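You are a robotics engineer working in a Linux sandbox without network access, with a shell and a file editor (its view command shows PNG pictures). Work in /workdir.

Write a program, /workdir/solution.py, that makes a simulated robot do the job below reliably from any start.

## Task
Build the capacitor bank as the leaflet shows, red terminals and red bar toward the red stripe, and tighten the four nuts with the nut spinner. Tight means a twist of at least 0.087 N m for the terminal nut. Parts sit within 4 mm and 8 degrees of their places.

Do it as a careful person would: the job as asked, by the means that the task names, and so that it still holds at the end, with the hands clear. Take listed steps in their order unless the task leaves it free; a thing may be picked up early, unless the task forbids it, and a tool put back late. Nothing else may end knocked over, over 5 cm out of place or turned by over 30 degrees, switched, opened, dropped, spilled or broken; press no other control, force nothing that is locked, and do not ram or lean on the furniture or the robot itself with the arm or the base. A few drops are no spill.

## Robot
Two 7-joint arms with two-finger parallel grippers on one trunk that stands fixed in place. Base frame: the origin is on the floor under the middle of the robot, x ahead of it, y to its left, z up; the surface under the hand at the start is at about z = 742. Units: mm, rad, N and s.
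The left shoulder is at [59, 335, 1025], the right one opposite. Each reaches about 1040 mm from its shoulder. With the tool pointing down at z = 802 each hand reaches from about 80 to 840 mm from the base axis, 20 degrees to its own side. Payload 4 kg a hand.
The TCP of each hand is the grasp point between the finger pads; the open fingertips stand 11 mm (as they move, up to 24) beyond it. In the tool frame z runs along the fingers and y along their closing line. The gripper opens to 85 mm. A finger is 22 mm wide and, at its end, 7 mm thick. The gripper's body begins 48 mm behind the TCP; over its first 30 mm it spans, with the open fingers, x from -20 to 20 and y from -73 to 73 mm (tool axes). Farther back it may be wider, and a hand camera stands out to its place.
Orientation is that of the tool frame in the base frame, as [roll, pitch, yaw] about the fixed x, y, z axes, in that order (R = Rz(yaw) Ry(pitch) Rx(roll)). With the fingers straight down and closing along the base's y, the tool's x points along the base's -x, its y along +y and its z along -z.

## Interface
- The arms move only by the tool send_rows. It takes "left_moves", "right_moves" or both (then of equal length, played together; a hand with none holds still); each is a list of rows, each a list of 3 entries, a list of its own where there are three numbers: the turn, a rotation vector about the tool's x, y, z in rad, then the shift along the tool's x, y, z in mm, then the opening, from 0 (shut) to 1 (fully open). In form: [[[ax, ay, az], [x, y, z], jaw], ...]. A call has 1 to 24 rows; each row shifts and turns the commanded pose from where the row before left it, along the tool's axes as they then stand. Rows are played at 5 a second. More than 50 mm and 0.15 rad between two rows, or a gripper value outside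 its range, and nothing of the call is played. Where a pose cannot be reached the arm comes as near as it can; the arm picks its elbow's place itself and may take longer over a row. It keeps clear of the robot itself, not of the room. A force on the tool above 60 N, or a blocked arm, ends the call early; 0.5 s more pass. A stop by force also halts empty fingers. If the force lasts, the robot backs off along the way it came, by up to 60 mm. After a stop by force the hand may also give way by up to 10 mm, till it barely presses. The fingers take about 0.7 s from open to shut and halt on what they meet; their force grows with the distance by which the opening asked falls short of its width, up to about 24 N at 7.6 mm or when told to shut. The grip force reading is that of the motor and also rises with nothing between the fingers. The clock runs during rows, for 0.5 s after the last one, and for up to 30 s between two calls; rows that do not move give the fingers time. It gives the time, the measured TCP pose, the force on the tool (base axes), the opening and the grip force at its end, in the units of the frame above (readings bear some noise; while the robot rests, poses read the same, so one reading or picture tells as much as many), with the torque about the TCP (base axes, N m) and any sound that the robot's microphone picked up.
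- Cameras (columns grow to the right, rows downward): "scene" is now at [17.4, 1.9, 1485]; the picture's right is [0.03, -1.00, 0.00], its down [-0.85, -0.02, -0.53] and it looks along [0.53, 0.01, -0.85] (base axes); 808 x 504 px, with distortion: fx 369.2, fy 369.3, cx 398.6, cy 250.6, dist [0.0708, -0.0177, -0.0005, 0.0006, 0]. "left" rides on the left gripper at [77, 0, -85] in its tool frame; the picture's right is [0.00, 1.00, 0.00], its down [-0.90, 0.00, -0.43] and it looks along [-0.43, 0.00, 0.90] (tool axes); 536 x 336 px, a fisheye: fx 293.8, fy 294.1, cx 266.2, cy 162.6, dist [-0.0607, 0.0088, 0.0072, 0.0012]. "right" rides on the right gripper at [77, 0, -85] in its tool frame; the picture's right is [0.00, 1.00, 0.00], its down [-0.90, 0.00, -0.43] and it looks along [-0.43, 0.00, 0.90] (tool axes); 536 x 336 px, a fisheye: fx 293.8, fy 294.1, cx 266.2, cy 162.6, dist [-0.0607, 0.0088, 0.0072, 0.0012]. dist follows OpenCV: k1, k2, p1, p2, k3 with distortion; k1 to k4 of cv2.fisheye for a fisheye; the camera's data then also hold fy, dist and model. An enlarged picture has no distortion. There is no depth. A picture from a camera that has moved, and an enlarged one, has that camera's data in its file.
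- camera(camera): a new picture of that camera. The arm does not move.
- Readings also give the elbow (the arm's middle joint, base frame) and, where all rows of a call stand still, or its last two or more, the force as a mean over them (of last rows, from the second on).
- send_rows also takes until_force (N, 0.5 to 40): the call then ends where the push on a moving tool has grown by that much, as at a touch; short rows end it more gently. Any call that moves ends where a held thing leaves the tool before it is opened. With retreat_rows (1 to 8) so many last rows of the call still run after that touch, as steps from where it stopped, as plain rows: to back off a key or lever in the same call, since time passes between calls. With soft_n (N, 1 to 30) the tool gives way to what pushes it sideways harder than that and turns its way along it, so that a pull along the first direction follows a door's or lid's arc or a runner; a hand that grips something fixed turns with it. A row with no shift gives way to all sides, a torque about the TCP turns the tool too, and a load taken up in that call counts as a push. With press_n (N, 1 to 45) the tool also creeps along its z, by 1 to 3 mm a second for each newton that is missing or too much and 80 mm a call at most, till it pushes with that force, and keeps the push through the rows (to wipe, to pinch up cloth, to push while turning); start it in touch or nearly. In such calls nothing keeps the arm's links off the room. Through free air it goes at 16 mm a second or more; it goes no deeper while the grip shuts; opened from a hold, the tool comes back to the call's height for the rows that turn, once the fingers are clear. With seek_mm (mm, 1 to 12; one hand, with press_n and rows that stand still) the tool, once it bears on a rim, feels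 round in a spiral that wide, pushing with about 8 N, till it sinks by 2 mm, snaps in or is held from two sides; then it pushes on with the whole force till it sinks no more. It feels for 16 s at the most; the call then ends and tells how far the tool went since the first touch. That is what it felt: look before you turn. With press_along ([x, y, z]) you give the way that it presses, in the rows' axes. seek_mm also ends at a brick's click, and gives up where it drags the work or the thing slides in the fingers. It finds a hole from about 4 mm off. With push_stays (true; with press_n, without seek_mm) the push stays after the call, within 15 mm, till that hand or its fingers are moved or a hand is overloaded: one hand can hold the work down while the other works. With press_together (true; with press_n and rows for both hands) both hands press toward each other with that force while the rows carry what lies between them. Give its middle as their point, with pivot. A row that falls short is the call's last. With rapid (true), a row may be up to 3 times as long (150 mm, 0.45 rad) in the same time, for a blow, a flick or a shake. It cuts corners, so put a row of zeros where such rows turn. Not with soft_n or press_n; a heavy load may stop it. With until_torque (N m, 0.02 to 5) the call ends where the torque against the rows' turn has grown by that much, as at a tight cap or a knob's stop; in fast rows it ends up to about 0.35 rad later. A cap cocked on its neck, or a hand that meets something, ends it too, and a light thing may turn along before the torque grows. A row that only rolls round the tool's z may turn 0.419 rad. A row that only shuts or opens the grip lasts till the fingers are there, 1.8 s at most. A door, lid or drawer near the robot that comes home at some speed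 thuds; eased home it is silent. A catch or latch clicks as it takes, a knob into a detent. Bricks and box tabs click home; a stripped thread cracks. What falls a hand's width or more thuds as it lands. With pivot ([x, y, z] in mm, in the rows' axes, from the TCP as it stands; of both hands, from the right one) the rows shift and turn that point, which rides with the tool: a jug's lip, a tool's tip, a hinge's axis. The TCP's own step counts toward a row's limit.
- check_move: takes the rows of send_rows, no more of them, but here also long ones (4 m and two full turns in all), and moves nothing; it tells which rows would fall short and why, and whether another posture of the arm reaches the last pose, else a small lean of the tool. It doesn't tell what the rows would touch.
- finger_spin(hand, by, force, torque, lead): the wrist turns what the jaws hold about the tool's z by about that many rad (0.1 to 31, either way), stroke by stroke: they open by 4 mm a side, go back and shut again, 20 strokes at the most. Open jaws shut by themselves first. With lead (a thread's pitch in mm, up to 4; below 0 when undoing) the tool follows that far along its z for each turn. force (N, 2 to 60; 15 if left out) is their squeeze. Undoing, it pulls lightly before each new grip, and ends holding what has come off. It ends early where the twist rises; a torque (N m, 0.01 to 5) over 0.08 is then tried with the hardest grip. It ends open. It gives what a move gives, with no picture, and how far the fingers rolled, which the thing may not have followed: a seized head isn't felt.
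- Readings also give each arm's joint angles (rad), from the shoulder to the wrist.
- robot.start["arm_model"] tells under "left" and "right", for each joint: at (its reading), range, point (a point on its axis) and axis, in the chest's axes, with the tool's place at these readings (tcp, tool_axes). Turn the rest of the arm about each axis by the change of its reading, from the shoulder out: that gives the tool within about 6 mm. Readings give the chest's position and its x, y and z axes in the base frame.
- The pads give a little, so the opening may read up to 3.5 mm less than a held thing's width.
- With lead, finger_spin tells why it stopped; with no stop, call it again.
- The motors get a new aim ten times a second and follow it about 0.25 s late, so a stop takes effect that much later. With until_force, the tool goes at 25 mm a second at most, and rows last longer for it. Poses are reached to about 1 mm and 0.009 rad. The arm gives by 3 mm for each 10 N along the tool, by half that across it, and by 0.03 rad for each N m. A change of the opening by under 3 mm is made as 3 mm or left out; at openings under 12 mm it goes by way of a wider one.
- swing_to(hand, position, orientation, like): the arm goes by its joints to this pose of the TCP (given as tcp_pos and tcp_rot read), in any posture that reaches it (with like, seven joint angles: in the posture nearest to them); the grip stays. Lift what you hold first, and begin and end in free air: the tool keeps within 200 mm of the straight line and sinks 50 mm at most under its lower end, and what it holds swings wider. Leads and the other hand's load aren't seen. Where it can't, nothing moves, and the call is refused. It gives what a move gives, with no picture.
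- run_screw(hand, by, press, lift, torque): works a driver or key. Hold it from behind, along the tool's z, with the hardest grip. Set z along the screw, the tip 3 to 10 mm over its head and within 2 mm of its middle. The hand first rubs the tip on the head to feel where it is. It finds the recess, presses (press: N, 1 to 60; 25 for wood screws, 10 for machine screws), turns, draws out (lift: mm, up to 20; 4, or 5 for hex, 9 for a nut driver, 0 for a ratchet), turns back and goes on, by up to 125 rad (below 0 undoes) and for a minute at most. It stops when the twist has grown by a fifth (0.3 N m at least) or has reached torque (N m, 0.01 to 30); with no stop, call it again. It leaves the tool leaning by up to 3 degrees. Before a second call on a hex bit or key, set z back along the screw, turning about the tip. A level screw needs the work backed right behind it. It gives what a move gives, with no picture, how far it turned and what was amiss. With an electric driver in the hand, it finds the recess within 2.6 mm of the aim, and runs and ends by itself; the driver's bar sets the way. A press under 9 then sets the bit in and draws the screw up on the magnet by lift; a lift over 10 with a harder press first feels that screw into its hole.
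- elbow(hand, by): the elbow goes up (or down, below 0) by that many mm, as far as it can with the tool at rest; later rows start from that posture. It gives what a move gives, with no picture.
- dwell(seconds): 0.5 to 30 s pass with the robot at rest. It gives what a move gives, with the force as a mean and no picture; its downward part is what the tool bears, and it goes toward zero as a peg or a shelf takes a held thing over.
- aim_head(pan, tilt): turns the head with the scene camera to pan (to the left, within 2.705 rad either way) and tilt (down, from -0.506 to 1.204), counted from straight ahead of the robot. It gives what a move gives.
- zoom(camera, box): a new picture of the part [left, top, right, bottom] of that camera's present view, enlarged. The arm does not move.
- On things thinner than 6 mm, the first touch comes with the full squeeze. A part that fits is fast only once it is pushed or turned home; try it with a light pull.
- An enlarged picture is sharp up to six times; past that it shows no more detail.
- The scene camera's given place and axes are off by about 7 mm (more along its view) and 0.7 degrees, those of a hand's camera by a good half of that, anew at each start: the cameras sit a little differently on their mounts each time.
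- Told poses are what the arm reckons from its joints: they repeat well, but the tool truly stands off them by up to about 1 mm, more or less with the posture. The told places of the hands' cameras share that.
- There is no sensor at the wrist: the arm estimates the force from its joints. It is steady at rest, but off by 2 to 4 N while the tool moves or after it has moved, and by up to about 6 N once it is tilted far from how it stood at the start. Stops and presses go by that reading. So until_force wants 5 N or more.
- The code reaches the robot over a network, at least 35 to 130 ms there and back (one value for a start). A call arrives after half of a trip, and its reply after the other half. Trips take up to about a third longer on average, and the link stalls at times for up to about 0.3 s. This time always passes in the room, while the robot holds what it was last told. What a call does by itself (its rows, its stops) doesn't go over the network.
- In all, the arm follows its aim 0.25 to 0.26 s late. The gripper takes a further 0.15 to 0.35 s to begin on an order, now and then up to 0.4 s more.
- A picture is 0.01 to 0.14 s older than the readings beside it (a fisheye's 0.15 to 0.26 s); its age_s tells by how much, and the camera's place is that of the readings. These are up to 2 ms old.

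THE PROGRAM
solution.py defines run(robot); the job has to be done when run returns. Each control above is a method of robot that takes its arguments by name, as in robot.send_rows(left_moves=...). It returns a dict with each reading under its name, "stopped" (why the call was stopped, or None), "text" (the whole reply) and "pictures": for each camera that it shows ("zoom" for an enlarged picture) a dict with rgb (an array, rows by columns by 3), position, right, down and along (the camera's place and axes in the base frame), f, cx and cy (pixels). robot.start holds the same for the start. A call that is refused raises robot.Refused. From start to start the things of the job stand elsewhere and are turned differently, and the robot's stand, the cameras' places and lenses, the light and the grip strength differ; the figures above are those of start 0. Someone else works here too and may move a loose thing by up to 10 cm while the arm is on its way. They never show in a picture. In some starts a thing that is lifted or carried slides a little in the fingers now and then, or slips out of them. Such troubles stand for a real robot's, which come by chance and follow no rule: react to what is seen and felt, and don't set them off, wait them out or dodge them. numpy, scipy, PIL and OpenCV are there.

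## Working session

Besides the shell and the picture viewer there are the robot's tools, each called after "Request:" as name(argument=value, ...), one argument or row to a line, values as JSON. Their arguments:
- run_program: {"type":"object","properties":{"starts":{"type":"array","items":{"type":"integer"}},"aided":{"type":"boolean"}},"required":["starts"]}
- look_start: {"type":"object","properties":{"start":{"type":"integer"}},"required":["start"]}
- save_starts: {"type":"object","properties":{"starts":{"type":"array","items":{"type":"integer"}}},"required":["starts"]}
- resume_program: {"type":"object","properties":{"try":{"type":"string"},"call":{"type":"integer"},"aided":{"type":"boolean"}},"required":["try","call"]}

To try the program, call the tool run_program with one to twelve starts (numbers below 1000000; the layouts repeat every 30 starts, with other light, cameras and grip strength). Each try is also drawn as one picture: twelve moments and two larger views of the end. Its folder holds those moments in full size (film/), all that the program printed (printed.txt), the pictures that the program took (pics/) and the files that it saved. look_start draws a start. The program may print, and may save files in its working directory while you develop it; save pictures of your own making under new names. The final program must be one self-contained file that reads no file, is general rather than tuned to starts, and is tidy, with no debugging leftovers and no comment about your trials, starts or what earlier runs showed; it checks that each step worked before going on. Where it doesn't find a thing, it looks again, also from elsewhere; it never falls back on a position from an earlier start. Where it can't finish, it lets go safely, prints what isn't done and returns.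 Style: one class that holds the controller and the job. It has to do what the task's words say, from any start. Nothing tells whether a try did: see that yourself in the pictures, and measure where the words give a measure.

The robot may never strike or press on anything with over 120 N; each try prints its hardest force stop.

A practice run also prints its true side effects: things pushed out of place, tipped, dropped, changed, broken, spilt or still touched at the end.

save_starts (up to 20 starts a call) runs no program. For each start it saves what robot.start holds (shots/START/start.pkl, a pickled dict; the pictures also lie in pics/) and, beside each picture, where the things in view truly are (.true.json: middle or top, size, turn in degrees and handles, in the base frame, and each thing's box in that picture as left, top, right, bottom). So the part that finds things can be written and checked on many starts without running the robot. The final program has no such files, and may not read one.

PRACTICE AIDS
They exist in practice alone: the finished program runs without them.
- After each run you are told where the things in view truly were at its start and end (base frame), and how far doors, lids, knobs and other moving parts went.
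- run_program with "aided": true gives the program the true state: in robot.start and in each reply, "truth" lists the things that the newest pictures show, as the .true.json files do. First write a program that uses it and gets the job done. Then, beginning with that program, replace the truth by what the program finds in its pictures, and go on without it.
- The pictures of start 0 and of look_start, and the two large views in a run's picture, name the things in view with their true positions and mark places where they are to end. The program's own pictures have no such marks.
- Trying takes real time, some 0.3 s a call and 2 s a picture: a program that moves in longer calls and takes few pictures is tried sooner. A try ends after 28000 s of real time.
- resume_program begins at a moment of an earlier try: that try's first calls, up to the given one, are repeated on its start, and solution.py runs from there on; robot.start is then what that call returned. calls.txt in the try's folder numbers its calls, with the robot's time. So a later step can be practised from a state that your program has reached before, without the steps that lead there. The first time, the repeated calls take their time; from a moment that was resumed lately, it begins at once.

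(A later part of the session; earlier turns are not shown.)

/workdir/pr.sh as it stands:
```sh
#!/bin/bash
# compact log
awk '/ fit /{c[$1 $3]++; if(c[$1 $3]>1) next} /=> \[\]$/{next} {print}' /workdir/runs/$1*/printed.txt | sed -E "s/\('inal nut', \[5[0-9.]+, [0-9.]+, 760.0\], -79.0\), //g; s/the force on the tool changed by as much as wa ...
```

```bash
cd /workdir; ./pr.sh 018_start60 260 | sed -n '/MARK g capacitor 2 call 124/,/MARK g blue bar/p'
```

```text
=== MARK g capacitor 2 call 124 t 221.3
   [128] fit barrier q=0.96 (557.0 -91.3 741.4 | 0.0 0.0 -140.1) d=(0.2 0.2 0.0 | 0.0 0.0 -0.1)
[128 t226 r355] sight left barrier [552. -98. 742.] -> True
[128 t226 r355] plan barrier -> [1, left, (0.0 0.0 32.8 | 180.0 0.0 0.0), 0]
   [133] fit barrier q=1.00 (557.0 -91.6 741.4 | 0.0 0.0 -140.2) d=(0.2 0.3 0.0 | 0.0 0.0 -0.0)
[135 t239 r371] lower left (557.0 -91.6 774.2 | 180.0 0.0 -140.2) -> 0.63 F [-1.1, -1.1, 2.2] w 20.5
[137 t242 r374] grip left 0 -> 2.90 F [-1.4, -1.0, 2.0] w 2.9
   [140] fit barrier q=0.95 (556.0 -92.0 773.2 | 0.0 0.0 -140.4) d=(1.2 0.3 1.5 | 0.0 -0.1 -0.0)
[140 t244 r379] check_hold left -> True (1.2 -0.3 31.2 | -180.0 0.1 0.0)
[140 t244 r379] pick left barrier (0.0 0.0 32.8 | 180.0 0.0 0.0) -> True
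[140 t244 r379] fetch barrier [(458.1 44.3 826.4 | 0.0 0.0 -27.5), (458.1 44.3 826.4 | 0.0 0.0 152.5)] -> [left, 0]
   [142] swing_to {'hand': 'left', 'position': [385.99188093861454, 81.44168286023441, 952.0], 'orientation': [3.141592653589793, 0.0, -0.4786643934456456], 'like': [0.6595767531884671, 0.34672659240009407, 0.0, 1.7570899637040411, 0.0, 1.0377760974856578, -0.
Trouble: the left arm was stopped (stopped (left hand): the held thing left the tool; the commanded pose is now the measured one)
   [148] fit plate q=0.84 (457.9 43.9 741.4 | 0.0 0.0 -27.1) d=(2.3 -2.0 0.0 | 0.0 0.0 0.9)
[148 t268 r420] sight left plate [457.88  43.79 741.39] -> True
[152 t274 r431] survey -> None
   [156] fit barrier q=0.92 (374.5 179.9 741.4 | 0.0 0.0 -61.8) d=(-1.0 0.0 0.0 | 0.0 0.0 -1.8)
[156 t281 r441] sight left barrier [372. 170. 742.] -> True
[156 t281 r441] plan barrier -> [1, left, (0.0 0.0 32.8 | 180.0 0.0 0.0), 0]
   [161] fit barrier q=0.79 (375.0 180.6 741.4 | 0.0 0.0 -62.0) d=(-0.3 0.7 0.0 | 0.0 0.0 -0.2)
[163 t295 r459] lower left (375.0 180.6 774.2 | 180.0 0.0 -62.0) -> 0.53 F [-0.6, -0.3, 1.4] w 19.8
[165 t298 r463] grip left 0 -> 2.90 F [-1.1, -0.9, 2.3] w 2.9
   [168] fit barrier q=0.96 (375.3 180.4 774.7 | -0.4 0.7 -62.2) d=(0.2 0.1 2.0 | -0.0 0.6 -0.0)
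[168 t300 r469] check_hold left -> True (0.2 -0.1 30.8 | 180.0 -0.6 0.0)
[168 t300 r469] pick left barrier (0.0 0.0 32.8 | 180.0 0.0 0.0) -> True
[168 t300 r469] fetch barrier [(458.2 44.5 826.4 | 0.0 0.0 -27.5), (458.2 44.5 826.4 | 0.0 0.0 152.5)] -> [left, 0]
   [172] fit capacitor q=0.13 (421.6 53.7 747.0 | 0.0 0.0 -24.9) d=(0.0 0.1 0.0 | 0.0 0.0 -1.0)
   [174] fit capacitor q=0.20 (478.1 26.8 747.0 | 0.0 0.0 -28.7) d=(-0.3 -1.0 0.0 | 0.0 0.0 0.0)
   [178] fit capacitor q=0.13 (421.6 54.2 747.0 | 0.0 0.0 -20.8) d=(-0.3 0.6 0.0 | 0.0 0.0 3.1)
   [180] fit capacitor q=0.13 (478.9 27.9 747.0 | 0.0 0.0 -30.0) d=(-0.2 0.4 0.0 | 0.0 0.0 -1.3)
   [184] fit capacitor q=0.11 (422.8 54.1 747.0 | 0.0 0.0 -23.6) d=(0.9 1.0 0.0 | 0.0 0.0 0.2)
   [186] fit capacitor q=0.12 (479.5 28.0 747.0 | 0.0 0.0 -30.2) d=(0.3 0.7 0.0 | 0.0 0.0 -1.5)
   [190] fit capacitor q=0.12 (422.5 53.1 747.0 | 0.0 0.0 -25.1) d=(1.0 -0.1 0.0 | 0.0 0.0 -1.2)
   [192] fit capacitor q=0.13 (478.7 27.6 747.0 | 0.0 0.0 -28.3) d=(-0.2 -0.1 0.0 | 0.0 0.0 0.4)
   [196] fit capacitor q=0.15 (422.0 53.7 747.0 | 0.0 0.0 -22.5) d=(0.3 0.3 0.0 | 0.0 0.0 1.4)
   [198] fit capacitor q=0.19 (480.2 27.0 747.0 | 0.0 0.0 -33.5) d=(1.4 0.1 0.0 | 0.0 0.0 -4.8)
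[198 t330 r532] sees left (449.7 40.6 857.7 | -180.0 -0.6 -24.4) [capacitor 1, capacitor 2] -> False
Trouble: the capacitor 1 or the capacitor 2 is not seen in its place
[202 t340 r551] survey -> None
   [207] fit barrier q=0.92 (325.5 -149.4 764.1 | -0.1 0.6 44.9) d=(0.8 0.6 -7.9 | 0.0 0.4 0.0)
[207 t352 r573] check_hold left -> True (0.8 -0.7 38.6 | -180.0 -1.0 -0.0)
[209 t354 r577] lower left (324.4 -151.6 775.6 | 180.0 -1.0 45.0) 6 -> 6.79 F [-0.6, -0.5, 2.8] w 2.9
[210 t356 r579] grip left 20 -> 19.80 F [-1.0, -0.4, 2.6] w 19.8
[211 t358 r580] let_go left 20 -> None
[211 t358 r580] put_down left (325.0 -150.0 742.0 | 0.0 0.0 45.0) -> None
   [217] fit plate q=0.89 (457.8 43.8 741.4 | 0.0 0.0 -27.1) d=(0.4 1.1 0.0 | 0.0 0.0 -3.1)
[217 t370 r594] sight left plate [450.  38. 742.] -> True
   [221] fit barrier q=0.96 (325.3 -151.2 741.4 | 0.0 0.0 -134.6) d=(-1.1 0.5 0.0 | 0.0 0.0 1.4)
[221 t375 r600] sight left barrier [ 325.15 -150.63  743.8 ] -> True
[221 t375 r600] plan barrier -> [1, left, (0.0 0.0 32.8 | 180.0 0.0 0.0), 0]
   [226] fit barrier q=1.00 (325.4 -151.4 741.4 | 0.0 0.0 -134.6) d=(0.1 0.2 0.0 | 0.0 0.0 0.0)
[228 t391 r617] lower left (325.4 -151.4 774.2 | 180.0 0.0 -134.6) -> 0.63 F [-0.5, 0.8, 1.9] w 19.8
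[230 t393 r619] grip left 0 -> 2.90 F [-1.4, 0.2, 2.2] w 2.9
   [233] fit barrier q=0.96 (325.2 -151.4 773.3 | 0.3 0.2 -134.3) d=(0.5 0.1 1.2 | -0.0 -0.1 -0.0)
[233 t395 r624] check_hold left -> True (0.5 -0.1 31.6 | 180.0 0.1 0.0)
[233 t395 r624] pick left barrier (0.0 0.0 32.8 | 180.0 0.0 0.0) -> True
[233 t395 r624] fetch barrier [(458.1 44.3 826.4 | 0.0 0.0 -27.5), (458.1 44.3 826.4 | 0.0 0.0 152.5)] -> [left, 0]
   [237] fit capacitor q=0.95 (430.8 58.3 746.4 | 0.0 0.0 -28.6) d=(0.8 -0.2 0.0 | 0.0 0.0 -1.7)
   [239] fit capacitor q=1.00 (485.9 29.5 746.4 | 0.0 0.0 -31.0) d=(0.1 -0.3 0.0 | 0.0 0.0 0.8)
[239 t406 r643] sees left (457.7 44.4 858.0 | -180.0 0.1 -27.4) [capacitor 1, capacitor 2] -> True
   [244] fit barrier q=0.95 (458.7 44.7 858.2 | 0.3 0.4 -27.5) d=(-0.2 0.1 -2.6 | 0.0 0.3 0.0)
[244 t411 r654] check_hold left -> True (0.4 -0.2 34.2 | 180.0 -0.1 0.0)
[246 t414 r659] lower left (457.9 43.9 857.6 | -180.0 -0.1 -27.6) -> 4.09 F [-1.0, -0.6, 2.6] w 2.9
[246 t414 r659] insert left (458.3 43.9 826.4 | 0.0 0.0 -27.6) -> True
[247 t416 r661] grip left 14 -> 14.10 F [-1.1, -1.0, 2.3] w 14.1
[248 t417 r662] let_go left 14 -> None
   [250] fit barrier q=0.98 (458.2 43.6 826.4 | 0.0 0.0 -28.1) d=(-0.0 -0.3 -0.0 | 0.0 0.0 -0.4)
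[250 t418 r665] install barrier -> None
[250 t418 r665] attempt g barrier -> True
=== MARK g barrier call 251 t 419.3
   [255] fit red bar q=0.97 (663.4 118.2 741.4 | 0.0 0.0 105.2) d=(-1.4 -2.2 0.0 | 0.0 0.0 1.2)
[255 t424 r672] sight left red bar [654. 108. 742.] -> True
[255 t424 r672] plan red bar -> [-0.06, left, (0.0 -5.2 39.8 | 180.0 0.0 0.0), 0]
[255 t424 r673] plan red bar -> [-0.06, left, (0.0 -5.2 39.8 | 180.0 0.0 0.0), 0]
   [260] fit red bar q=0.97 (663.3 117.5 741.4 | 0.0 0.0 105.2) d=(-0.6 0.4 0.0 | 0.0 0.0 0.0)
[262 t438 r690] lower left (668.3 118.8 781.2 | 180.0 0.0 105.2) -> -0.07 F [-1.4, 0.0, 2.5] w 16.6
[264 t441 r694] grip left 0 -> 2.60 F [-1.2, 1.3, 2.1] w 2.6
   [267] fit red bar q=0.91 (662.1 117.6 769.9 | 0.1 0.4 105.4) d=(0.4 0.5 0.3 | -0.1 -0.0 -0.1)
[267 t443 r700] check_hold left -> True (0.4 -5.7 39.5 | 179.9 0.0 0.1)
[267 t443 r700] pick left red bar (0.0 -5.2 39.8 | 180.0 0.0 0.0) -> True
   [272] fit red bar q=0.91 (300.2 -175.3 772.7 | -0.5 -0.2 44.7) d=(0.1 0.1 0.7 | -0.1 -0.0 -0.0)
[272 t452 r721] check_hold left -> True (0.5 -5.8 38.8 | 179.8 0.0 0.1)
[274 t454 r726] lower left (303.8 -179.5 775.7 | -179.8 0.0 45.1) 6 -> 5.45 F [-1.0, -0.6, 3.2] w 2.6
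[275 t456 r728] grip left 16 -> 16.00 F [-0.8, -0.7, 2.7] w 16.0
[276 t457 r730] let_go left 16 -> None
[276 t457 r730] put_down left (300.0 -175.0 742.0 | 0.0 0.0 45.0) -> None
   [282] fit red bar q=0.87 (299.8 -174.4 741.3 | 0.0 0.0 45.2) d=(-0.5 -0.4 0.0 | 0.0 0.0 1.2)
[282 t472 r749] sight right red bar [ 298.86 -174.78  742.47] -> True
[282 t472 r749] plan red bar -> [1, left, (0.0 -5.2 39.8 | 180.0 0.0 0.0), 0]
   [288] fit red bar q=0.96 (299.3 -174.7 741.4 | 0.0 0.0 45.4) d=(-0.7 -1.3 0.0 | 0.0 0.0 -2.6)
[288 t485 r766] sight left red bar [ 299.78 -174.38  741.31] -> True
   [293] fit red bar q=0.95 (299.2 -174.6 741.4 | 0.0 0.0 45.5) d=(0.0 0.2 0.0 | 0.0 0.0 0.1)
[295 t494 r778] lower left (302.9 -178.2 781.2 | 180.0 0.0 45.5) -> -0.07 F [-0.8, -0.9, 3.6] w 16.0
[298 t498 r783] grip left 0 -> 2.60 F [0.4, -1.1, 1.6] w 2.6
   [301] fit red bar q=0.93 (298.4 -175.0 770.8 | -0.4 0.4 45.3) d=(0.2 0.5 0.1 | -0.1 0.1 -0.2)
[301 t500 r788] check_hold left -> True (0.2 -5.7 39.6 | 179.9 -0.1 0.2)
[301 t500 r788] pick left red bar (0.0 -5.2 39.8 | 180.0 0.0 0.0) -> True
[301 t500 r788] fetch red bar [(453.0 33.9 831.7 | 0.0 0.0 -28.1)] -> [left, 0]
   [305] fit barrier q=0.96 (458.2 43.5 826.4 | 0.0 0.0 -27.9) d=(0.1 -0.1 0.0 | 0.0 0.0 0.2)
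[305 t510 r809] sees left (450.1 29.0 871.3 | -179.9 -0.1 -27.9) [barrier] -> True
   [310] fit red bar q=0.95 (452.9 33.5 859.6 | -0.6 -0.2 -27.8) d=(0.2 -0.1 -0.5 | -0.1 -0.1 -0.0)
[310 t514 r819] check_hold left -> True (0.4 -5.6 40.1 | 179.8 0.0 0.2)
[315 t519 r829] lower left (450.0 28.9 868.8 | -179.8 0.0 -27.7) -> 3.62 F [-2.5, -1.6, 8.0] w 2.6
[315 t519 r829] insert left (453.0 33.8 831.7 | 0.0 0.0 -27.9) -> True
[316 t521 r832] grip left 10 -> 9.90 F [-1.8, -2.0, 2.8] w 9.9
[317 t522 r834] let_go left 10 -> None
   [319] fit red bar q=0.96 (453.1 33.6 831.7 | 0.0 0.0 -27.5) d=(0.2 -0.1 0.0 | 0.0 0.0 0.4)
[319 t523 r836] install red bar -> None
[319 t523 r836] attempt g red bar -> True
=== MARK g red bar call 320 t 524.7
   [324] fit blue bar q=0.75 (368.1 234.9 741.4 | 0.0 0.0 22.1) d=(-0.8 0.2 0.0 | 0.0 0.0 2.1)
[324 t530 r845] sight left blue bar [362. 224. 742.] -> True
[324 t530 r845] plan blue bar -> [1, left, (0.0 -5.2 39.8 | 180.0 0.0 180.0), 0]
   [329] fit blue bar q=0.97 (367.9 234.5 741.4 | 0.0 0.0 -158.0) d=(0.4 0.3 0.0 | 0.0 0.0 -0.1)
[331 t539 r858] lower left (365.9 239.4 781.2 | 180.0 0.0 22.0) -> 0.33 F [-0.3, -0.2, 3.5] w 16.0
[333 t541 r861] grip left 0 -> 2.60 F [-0.7, -0.8, 3.1] w 2.6
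   [336] fit blue bar q=0.93 (367.6 234.9 770.3 | 0.5 0.2 -158.8) d=(0.2 -0.5 0.2 | 0.2 -0.1 -0.2)
[336 t543 r867] check_hold left -> True (-0.2 4.7 39.6 | -179.8 0.1 -179.8)
[336 t543 r867] pick left blue bar (0.0 -5.2 39.8 | 180.0 0.0 180.0) -> True
[336 t543 r867] fetch blue bar [(463.3 53.2 831.7 | 0.0 0.0 152.1)] -> [left, 0]
   [340] fit barrier q=0.94 (458.4 43.5 826.4 | 0.0 0.0 -27.7) d=(0.2 0.1 0.0 | 0.0 0.0 0.2)
[340 t550 r882] sees left (465.6 57.2 871.3 | -179.8 -0.1 -27.6) [barrier] -> True
   [345] fit blue bar q=0.96 (463.9 53.4 860.3 | 0.2 0.1 152.1) d=(-0.6 0.0 0.1 | 0.1 0.3 -0.5)
[345 t555 r893] check_hold left -> True (0.4 4.7 39.4 | -179.7 -0.2 -179.3)
[349 t560 r904] lower left (465.3 57.4 868.1 | -179.7 0.1 -27.0) -> 4.77 F [-1.3, -1.2, 3.0] w 2.6
[349 t560 r904] insert left (463.5 53.3 831.7 | 0.0 0.0 152.3) -> True
[350 t561 r907] grip left 10 -> 9.90 F [-0.6, -0.5, 2.4] w 9.9
[351 t562 r908] let_go left 10 -> None
   [353] fit blue bar q=0.97 (463.2 53.4 831.7 | 0.0 0.0 152.7) d=(0.3 0.1 0.0 | 0.0 0.0 0.3)
[353 t564 r911] install blue bar -> None
[353 t564 r911] attempt g blue bar -> True
=== MARK g blue bar call 354 t 564.9
```

View /workdir/runs/018_start60/film.png

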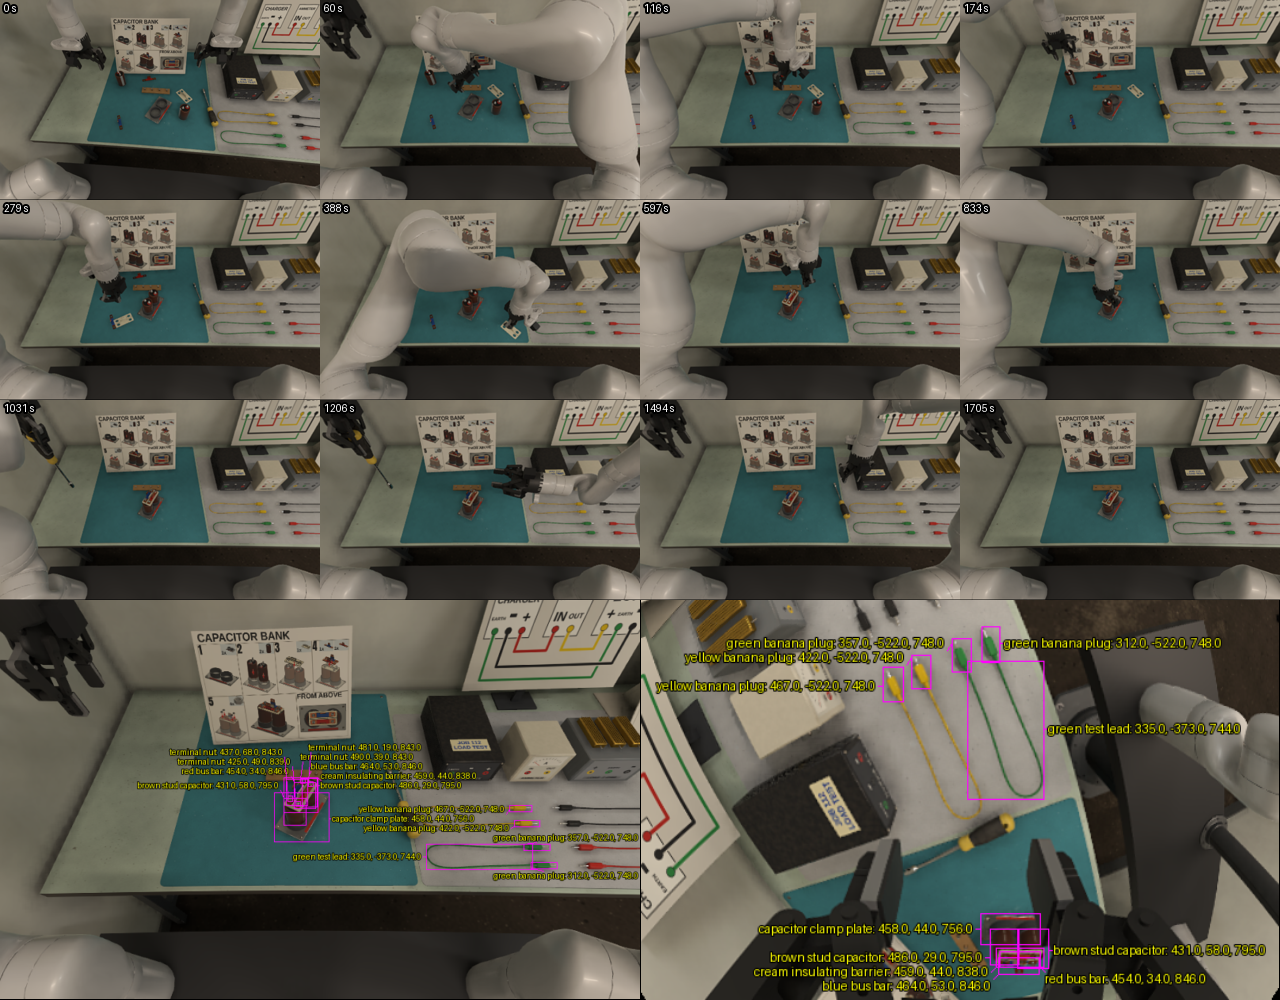

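```bash
cd /workdir; ./pr.sh 018_start60 300 | sed -n '/MARK g blue bar/,$p' | grep -v "grip\|let_go\|lower\|fetch\|attempt\| plan " | cut -c1-250 | head -150
```

```text
=== MARK g blue bar call 354 t 564.9
   [358] fit holder q=0.72 (579.7 69.8 741.4 | 0.0 0.0 -90.1) d=(1.3 -1.3 0.0 | 0.0 0.0 1.9)
[358 t568 r919] sight left holder [572.  62. 742.] -> True
   [360] fit nut q=1.00 (579.5 133.0 757.4 | 0.0 0.0 -89.9) d=(-0.2 -0.2 0.0 | 0.0 0.0 0.1)
   [365] fit nut q=1.00 (579.6 133.4 757.4 | 0.0 0.0 -90.1) d=(-0.4 0.1 0.0 | 0.0 0.0 -0.1)
   [372] fit nut q=1.00 (580.3 133.1 780.2 | -0.2 0.8 -90.0) d=(0.5 0.7 1.0 | -0.2 0.4 0.1)
[372 t584 r945] check_hold left -> True (0.7 -0.4 23.3 | 179.8 -0.4 29.9)
[372 t584 r945] pick left nut (0.0 0.0 24.3 | 180.0 0.0 30.0) -> True
   [376] fit stud q=0.94 (425.2 48.7 842.4 | 0.0 0.0 -27.1) d=(-0.9 0.5 -0.0 | 0.0 0.0 0.0)
[376 t598 r972] sees left (426.4 47.3 865.7 | 180.0 0.0 110.9) [stud] -> True
   [381] fit nut q=0.94 (425.7 48.0 867.7 | -0.2 0.3 80.7) d=(-0.3 -0.5 0.6 | -0.1 0.0 -0.1)
[381 t603 r980] check_hold left -> True (0.2 -0.1 22.7 | 179.7 -0.4 30.0)
   [391] fit nut q=0.93 (424.4 49.2 841.4 | 0.0 0.0 137.7) d=(0.9 0.2 0.0 | 0.0 0.0 0.3)
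[391 t620 r1017] start_nut 1 -> None
=== MARK g 1 call 392 t 621.3
   [396] fit holder q=0.62 (580.0 69.6 741.4 | 0.0 0.0 -89.9) d=(1.2 1.3 0.0 | 0.0 0.0 -1.9)
[396 t628 r1027] sight left holder [579.66  69.78 741.39] -> True
   [398] fit nut q=0.30 (579.5 132.1 757.4 | 0.0 0.0 -90.0) d=(0.4 -0.4 0.0 | 0.0 0.0 -0.1)
   [400] fit nut q=1.00 (579.8 91.0 757.4 | 0.0 0.0 -90.3) d=(-0.4 -0.1 0.0 | 0.0 0.0 -0.4)
   [405] fit nut q=1.00 (579.6 91.4 757.4 | 0.0 0.0 -90.0) d=(-0.4 -0.3 0.0 | 0.0 0.0 0.3)
   [412] fit nut q=1.00 (579.8 91.3 780.9 | -0.4 0.3 -89.6) d=(-0.0 0.1 0.9 | -0.1 0.3 0.2)
[412 t648 r1053] check_hold left -> True (-0.0 -0.1 23.4 | 179.9 -0.3 29.8)
[412 t648 r1053] pick left nut (0.0 0.0 24.3 | 180.0 0.0 30.0) -> True
   [416] fit stud q=0.47 (489.9 39.6 842.4 | 0.0 0.0 -27.1) d=(-1.1 -0.2 -0.0 | 0.0 0.0 0.0)
   [420] fit stud q=0.98 (491.5 38.5 842.4 | 0.0 0.0 -27.1) d=(0.8 -0.4 -0.0 | 0.0 0.0 0.0)
[420 t665 r1084] sees left (491.1 39.3 865.8 | 180.0 0.0 114.6) [stud] -> True
   [425] fit nut q=1.00 (491.7 38.8 867.1 | -0.2 0.2 84.6) d=(0.1 0.0 -0.2 | 0.0 -0.1 -0.0)
[425 t669 r1092] check_hold left -> True (0.1 -0.1 23.5 | 179.9 -0.2 29.8)
   [433] fit nut q=1.00 (491.2 38.6 841.4 | 0.0 0.0 141.2) d=(0.3 0.2 0.0 | 0.0 0.0 0.1)
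[433 t684 r1132] start_nut 2 -> None
=== MARK g 2 call 434 t 685.5
   [438] fit holder q=0.58 (579.7 69.5 741.4 | 0.0 0.0 -89.9) d=(1.1 0.7 0.0 | 0.0 0.0 2.1)
[438 t692 r1141] sight left holder [580.03  69.58 741.39] -> True
   [440] fit nut q=0.33 (579.1 132.1 757.4 | 0.0 0.0 -90.8) d=(0.4 -0.4 0.0 | 0.0 0.0 -0.9)
   [442] fit nut q=0.33 (579.1 90.8 757.4 | 0.0 0.0 -87.8) d=(-0.3 -0.5 0.0 | 0.0 0.0 2.1)
   [444] fit nut q=1.00 (579.4 48.8 757.4 | 0.0 0.0 -89.8) d=(-0.3 -0.3 0.0 | 0.0 0.0 0.1)
   [449] fit nut q=1.00 (579.4 49.3 757.4 | 0.0 0.0 -90.0) d=(-0.5 -0.1 0.0 | 0.0 0.0 -0.2)
   [459] fit nut q=1.00 (579.8 49.5 781.5 | -0.5 0.0 -89.7) d=(-0.1 0.5 1.5 | -0.6 0.0 0.2)
[459 t718 r1179] check_hold left -> True (0.5 -0.1 22.7 | 179.4 -0.0 89.8)
[459 t718 r1179] pick left nut (0.0 0.0 24.3 | 180.0 0.0 90.0) -> True
   [463] fit stud q=0.92 (479.8 19.9 842.4 | 0.0 0.0 -27.1) d=(-1.2 -0.3 -0.0 | 0.0 0.0 0.0)
[463 t728 r1198] sees left (481.3 19.2 865.1 | 180.0 0.0 112.2) [stud] -> True
   [468] fit nut q=1.00 (480.2 19.5 867.5 | -0.6 0.0 22.0) d=(0.2 0.1 -0.4 | 0.1 0.0 -0.0)
[468 t733 r1207] check_hold left -> True (0.6 0.0 23.1 | 179.5 -0.0 89.9)
   [478] fit nut q=0.80 (478.5 20.9 841.4 | 0.0 0.0 110.8) d=(1.4 1.0 0.0 | 0.0 0.0 3.4)
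[478 t749 r1251] start_nut 3 -> None
=== MARK g 3 call 479 t 750.4
   [483] fit holder q=0.94 (579.4 69.5 741.4 | 0.0 0.0 -89.8) d=(1.1 0.7 0.0 | 0.0 0.0 -1.8)
[483 t757 r1261] sight left holder [579.66  69.5  741.39] -> True
   [485] fit nut q=0.33 (579.3 131.7 757.4 | 0.0 0.0 -89.2) d=(0.7 0.0 0.0 | 0.0 0.0 0.7)
   [487] fit nut q=0.33 (579.3 90.4 757.4 | 0.0 0.0 -90.5) d=(0.1 -0.1 0.0 | 0.0 0.0 -0.6)
   [489] fit nut q=0.27 (579.1 48.6 757.4 | 0.0 0.0 -91.6) d=(-0.1 -0.4 0.0 | 0.0 0.0 -1.8)
   [491] fit nut q=1.00 (579.4 6.6 757.4 | 0.0 0.0 -90.1) d=(-0.2 -0.2 0.0 | 0.0 0.0 -0.2)
   [496] fit nut q=1.00 (579.5 7.4 757.4 | 0.0 0.0 -90.0) d=(-0.7 0.1 0.0 | 0.0 0.0 0.1)
   [504] fit nut q=1.00 (579.6 7.4 780.8 | -0.1 0.3 -89.7) d=(0.5 0.3 1.3 | -0.3 0.5 -0.1)
[504 t779 r1296] check_hold left -> True (0.6 -0.1 23.0 | 179.7 -0.5 30.1)
[504 t779 r1296] pick left nut (0.0 0.0 24.3 | 180.0 0.0 30.0) -> True
   [508] fit stud q=0.63 (434.8 67.9 842.4 | 0.0 0.0 -27.1) d=(-1.1 -0.1 -0.0 | 0.0 0.0 0.0)
[508 t792 r1320] sees left (436.1 66.9 865.4 | 180.0 0.0 113.6) [stud] -> True
   [513] fit nut q=0.94 (435.4 67.9 867.8 | -0.7 1.0 83.2) d=(0.1 0.4 0.2 | -0.0 0.1 0.1)
[513 t797 r1328] check_hold left -> True (0.8 -0.4 22.7 | 179.7 -0.6 30.0)
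   [524] fit nut q=0.89 (435.5 66.9 841.4 | 0.0 0.0 168.5) d=(-0.9 0.8 0.0 | 0.0 0.0 0.0)
[524 t814 r1371] start_nut 4 -> None
=== MARK g 4 call 525 t 815.1
   [529] fit plate q=0.86 (457.9 43.6 741.4 | 0.0 0.0 -27.4) d=(0.1 -0.1 0.0 | 0.0 0.0 -0.4)
   [531] fit nut q=1.00 (424.3 48.6 841.4 | 0.0 0.0 134.8) d=(-0.3 0.6 0.0 | 0.0 0.0 0.5)
   [533] fit nut q=1.00 (435.8 67.3 841.4 | 0.0 0.0 168.5) d=(0.0 -0.4 0.0 | 0.0 0.0 0.3)
[533 t826 r1388] sees left (430.2 57.9 829.2 | 180.0 0.0 -27.1) [plate, nut 1, nut 4] -> True
   [548] fit plate q=0.88 (458.0 43.7 741.4 | 0.0 0.0 -27.4) d=(0.1 0.1 0.0 | 0.0 0.0 0.0)
   [550] fit nut q=1.00 (425.4 48.2 841.4 | 0.0 0.0 141.7) d=(-1.0 -0.3 0.0 | 0.0 0.0 6.9)
   [552] fit nut q=0.97 (434.6 68.1 841.4 | 0.0 0.0 175.3) d=(1.4 -0.4 0.0 | 0.0 0.0 6.9)
[552 t848 r1420] sees left (430.4 57.9 829.2 | 180.0 0.0 -27.4) [plate, nut 1, nut 4] -> True
[552 t848 r1420] straighten capacitor 1 -> None
=== MARK g capacitor 1 call 553 t 849.5
   [557] fit plate q=0.84 (458.2 43.4 741.4 | 0.0 0.0 -27.3) d=(0.3 -0.1 0.0 | 0.0 0.0 0.1)
   [559] fit nut q=1.00 (479.9 20.3 841.4 | 0.0 0.0 112.3) d=(-0.6 -1.0 0.0 | 0.0 0.0 1.8)
   [561] fit nut q=0.97 (492.4 38.3 841.4 | 0.0 0.0 159.9) d=(-0.5 -0.6 0.0 | 0.0 0.0 18.9)
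[561 t855 r1431] sees left (485.6 29.4 829.2 | 180.0 0.0 -27.4) [plate, nut 3, nut 2] -> True
   [579] fit plate q=0.85 (458.0 43.4 741.4 | 0.0 0.0 -27.3) d=(-0.2 -0.1 0.0 | 0.0 0.0 -0.0)
   [581] fit nut q=1.00 (481.6 19.5 841.4 | 0.0 0.0 123.0) d=(-1.5 -1.5 0.0 | 0.0 0.0 10.6)
   [583] fit nut q=1.00 (490.5 39.4 841.4 | 0.0 0.0 174.5) d=(1.9 -0.7 0.0 | 0.0 0.0 10.9)
[583 t880 r1466] sees left (485.8 29.2 829.2 | 180.0 0.0 -27.3) [plate, nut 3, nut 2] -> True
[583 t880 r1466] straighten capacitor 2 -> None
=== MARK g capacitor 2 call 584 t 881.2
   [590] fit spinner q=0.48 (472.8 -222.7 754.6 | -0.0 2.2 10.1) d=(1.6 -2.0 0.1 | -0.1 0.0 2.1)
[590 t896 r1482] sight right spinner [ 470.  -228.   755.3] -> True
   [595] fit spinner q=0.66 (473.5 -221.9 754.6 | 0.0 2.2 9.8) d=(0.9 0.7 0.0 | 0.0 0.0 -0.3)
   [607] fit spinner q=0.89 (473.3 -222.4 795.9 | -0.3 1.2 10.1) d=(0.0 -0.3 -2.1 | -0.0 -0.8 0.4)
[607 t917 r1510] check_hold right -> True (0.0 0.3 15.7 | 180.0 0.8 -0.4) [134.31  -0.67  13.72]
[607 t917 r1510] pick right spinner (0.0 0.0 13.5 | 180.0 0.0 0.0) -> True
   [614] fit spinner q=0.87 (422.1 10.8 1029.4 | 10.7 87.2 -89.6) d=(0.2 0.3 4.9 | -0.0 -1.8 0.1)
[614 t934 r1537] check_hold right -> True (0.1 -0.0 10.8 | 180.0 2.6 -0.5) [134.28  -1.27   4.61]
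   [622] fit spinner q=0.33 (421.4 11.5 1029.6 | 20.1 87.8 -80.2) d=(-0.3 -0.7 -0.5 | 0.0 0.8 0.2)
[629 t961 r1579] hand_over left (-60.0 0.0 0.0 | 90.0 0.0 90.0) 30.00 -> None
[634 t978 r1605] take_spinner left -> None
   [638] fit nut q=1.00 (425.1 47.6 841.4 | 0.0 0.0 141.5) d=(-0.0 0.3 -0.0 | 0.0 0.0 -0.3)
[638 t986 r1621] sees left (425.3 47.8 1040.5 | 180.0 0.0 110.9) [nut 1] -> True
   [642] fit spinner q=0.32 (454.2 -26.1 1010.8 | 79.8 89.7 100.8) d=(-0.8 0.1 0.4 | 0.0 -0.0 0.2)
[642 t988 r1628] check_hold left -> True (0.4 -1.5 58.8 | -39.7 -89.3 -50.3) [  1.54  -2.86 193.1 ]
[649 t1010 r1687] stroke w0.5 L(1.1 -0.9 -1.5) T(-0.7 -0.1 -11.4) idle 0.16 elbow [113.9, 45.1, 1329.9] 
[653 t1027 r1739] stroke w1.0 L(1.1 -1.1 -2.4) T(-1.7 -0.4 -11.3) idle 0.16 elbow [114.0, 58.0, 1342.0] 
[654 t1028 r1743] stroke w1.5 L(-0.3 0.7 -3.0) idle 0.16 elbow [114.0, 57.0, 1340.0] 
Trouble: row 4 steps farther than a row can; nothing moved
   [665] fit spinner q=0.90 (423.2 12.6 1029.9 | 148.3 89.3 48.4) d=(0.5 0.2 1.2 | 0.0 0.0 0.1)
[665 t1057 r1796] check_hold left -> True (0.7 -0.3 59.3 | -43.7 -89.1 -46.3) [  2.05  -1.73 193.57]
[671 t1068 r1814] hand_over right (0.0 0.0 13.5 | 180.0 0.0 0.0) 27 -> None
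   [681] fit spinner q=0.90 (474.1 -221.8 782.3 | -0.0 1.8 10.6) d=(0.0 -0.2 -2.3 | -0.0 -0.0 0.5)
[681 t1091 r1852] check_hold right -> True (0.0 0.2 15.9 | 180.0 0.0 -0.5) [134.3   -1.05  15.75]
[685 t1097 r1859] put_down right (473.5 -221.9 754.6 | 0.0 2.2 9.8) -> None
[685 t1097 r1859] return_spinner left -> None
   [691] fit plate q=0.31 (450.6 31.9 741.4 | 0.0 0.0 -29.9) d=(2.7 -3.7 0.0 | 0.0 0.0 10.1)
[691 t1111 r1875] sight left plate [457.98  43.43 741.39] -> False
[695 t1118 r1884] survey -> None
   [699] fit plate q=0.90 (458.0 43.5 741.4 | 0.0 0.0 -27.2) d=(3.3 -0.1 0.0 | 0.0 0.0 -3.2)
[699 t1124 r1892] sight left plate [454.  34. 742.] -> True
   [705] fit spinner q=0.59 (474.8 -220.6 754.6 | -0.0 2.2 8.9) d=(1.8 0.2 0.1 | -0.0 0.0 0.9)
[705 t1136 r1907] sight right spinner [ 468.  -224.   755.3] -> True
   [710] fit spinner q=0.62 (474.5 -220.0 754.6 | 0.0 2.2 9.2) d=(-0.1 0.6 -0.0 | -0.0 0.0 0.3)
   [722] fit spinner q=0.86 (473.8 -220.4 797.1 | 0.2 2.9 9.4) d=(-0.0 -0.3 -1.1 | -0.0 0.8 0.0)
[722 t1157 r1934] check_hold right -> True (-0.0 0.3 14.6 | 180.0 -0.8 -0.0) [134.27   0.19  16.46]
[722 t1157 r1934] pick right spinner (0.0 0.0 13.5 | 180.0 0.0 0.0) -> True
   [729] fit spinner q=0.85 (422.2 10.4 1030.3 | 7.9 87.5 -92.4) d=(0.1 0.0 3.3 | -0.0 -3.0 0.1)
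[729 t1174 r1963] check_hold right -> True (0.1 0.3 11.3 | 180.0 2.2 -0.2) [134.31  -0.12   6.12]
   [737] fit spinner q=0.31 (420.9 10.8 1027.4 | 18.3 87.8 -81.9) d=(2.4 -0.7 0.2 | 0.0 0.4 0.4)
[743 t1200 r2005] hand_over left (-60.0 0.0 0.0 | 90.0 0.0 90.0) 30.00 -> None
[748 t1216 r2036] take_spinner left -> None
   [752] fit nut q=0.97 (425.1 48.1 841.4 | 0.0 0.0 130.4) d=(0.3 -0.3 0.0 | 0.0 0.0 -11.2)
[752 t1224 r2051] sees left (425.1 47.7 1040.5 | -180.0 0.0 110.8) [nut 1] -> True
   [756] fit spinner q=0.22 (453.6 -26.5 1010.0 | 65.1 89.5 85.8) d=(0.1 0.2 -0.1 | -0.0 -0.1 0.2)
[756 t1226 r2065] check_hold left -> True (0.0 -0.0 60.0 | -90.0 -90.0 0.0) [  0.   -0.  194.3]
[763 t1255 r2131] stroke w0.5 L(0.5 -0.6 -4.9) T(0.5 -0.1 -5.2) idle -0.00 elbow [113.0, 78.0, 1358.0] 
[767 t1272 r2180] stroke w1.0 L(0.8 0.6 -5.1) T(0.2 -0.6 -5.0) idle 0.05 elbow [110.1, 74.9, 1356.0] 
[781 t1302 r2269] stroke w1.5 L(-0.9 0.1 -5.1) T(-1.3 1.1 -5.1)@0.98! -0.09 -0.10 0.24 -0.02 T(-0.1 -0.7 -5.3)@2.26! -0.07 -0.12 0.00 0.04 T(1.4 2.8 -8.8) idle 0.02 elbow [111.9, 73.0, 1354.2] 
   [785] fit nut q=1.00 (424.4 47.8 841.4 | 0.0 0.0 131.4) d=(0.1 0.7 0.0 | 0.0 0.0 0.9)
[785 t1308 r2282] sees left (425.1 48.1 1040.5 | 180.0 0.0 110.9) [nut 1] -> True
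   [789] fit spinner q=0.34 (453.5 -27.1 1009.4 | -140.7 89.7 -119.8) d=(0.5 0.0 0.3 | 0.0 -0.0 0.0)
[789 t1311 r2289] check_hold left -> True (0.4 -1.6 59.6 | -24.6 -89.2 -65.4) [  1.18  -3.24 193.88]
[805 t1342 r2381] stroke w0.5 L(1.0 -1.0 -5.1) T(0.3 0.8 -12.7)@2.65! 0.05 0.09 0.19 0.15 -0.02 -0.04 0.10 0.00 T(-2.5 -0.4 -12.4) idle 0.02 elbow [116.1, 72.9, 1353.0] 
[809 t1359 r2434] stroke w1.0 L(0.7 -0.5 -8.6) T(1.1 0.1 -8.9) idle 0.02 elbow [114.0, 71.1, 1351.9] 
[810 t1361 r2438] stroke w1.5 L(-0.2 0.1 -9.1) idle 0.03 elbow [113.9, 68.0, 1350.0] 
Trouble: row 4 steps farther than a row can; nothing moved
   [821] fit spinner q=0.38 (422.7 14.9 1033.1 | 159.4 89.1 59.4) d=(-3.2 -0.0 -0.0 | -0.0 -0.0 0.1)
[821 t1390 r2502] check_hold left -> True (2.2 0.0 55.3 | -78.1 -87.2 -11.9) [  8.61  -1.34 189.49]
[827 t1409 r2532] hand_over right (0.0 0.0 13.5 | 180.0 0.0 0.0) 27 -> None
   [837] fit spinner q=0.43 (474.2 -220.9 786.2 | -0.1 1.1 9.4) d=(0.0 0.7 1.6 | 0.0 -0.5 -0.4)
[837 t1432 r2581] check_hold right -> True (0.3 1.2 30.6 | -180.0 1.8 1.2) [134.51   4.08  26.29]
[841 t1444 r2598] put_down right (473.5 -221.9 754.6 | 0.0 2.2 9.8) -> None
[841 t1444 r2598] return_spinner left -> None
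   [847] fit plate q=0.28 (452.4 35.2 741.4 | 0.0 0.0 -36.6) d=(0.7 1.5 0.0 | 0.0 0.0 3.4)
[847 t1461 r2619] sight left plate [457.95  43.55 741.39] -> False
```

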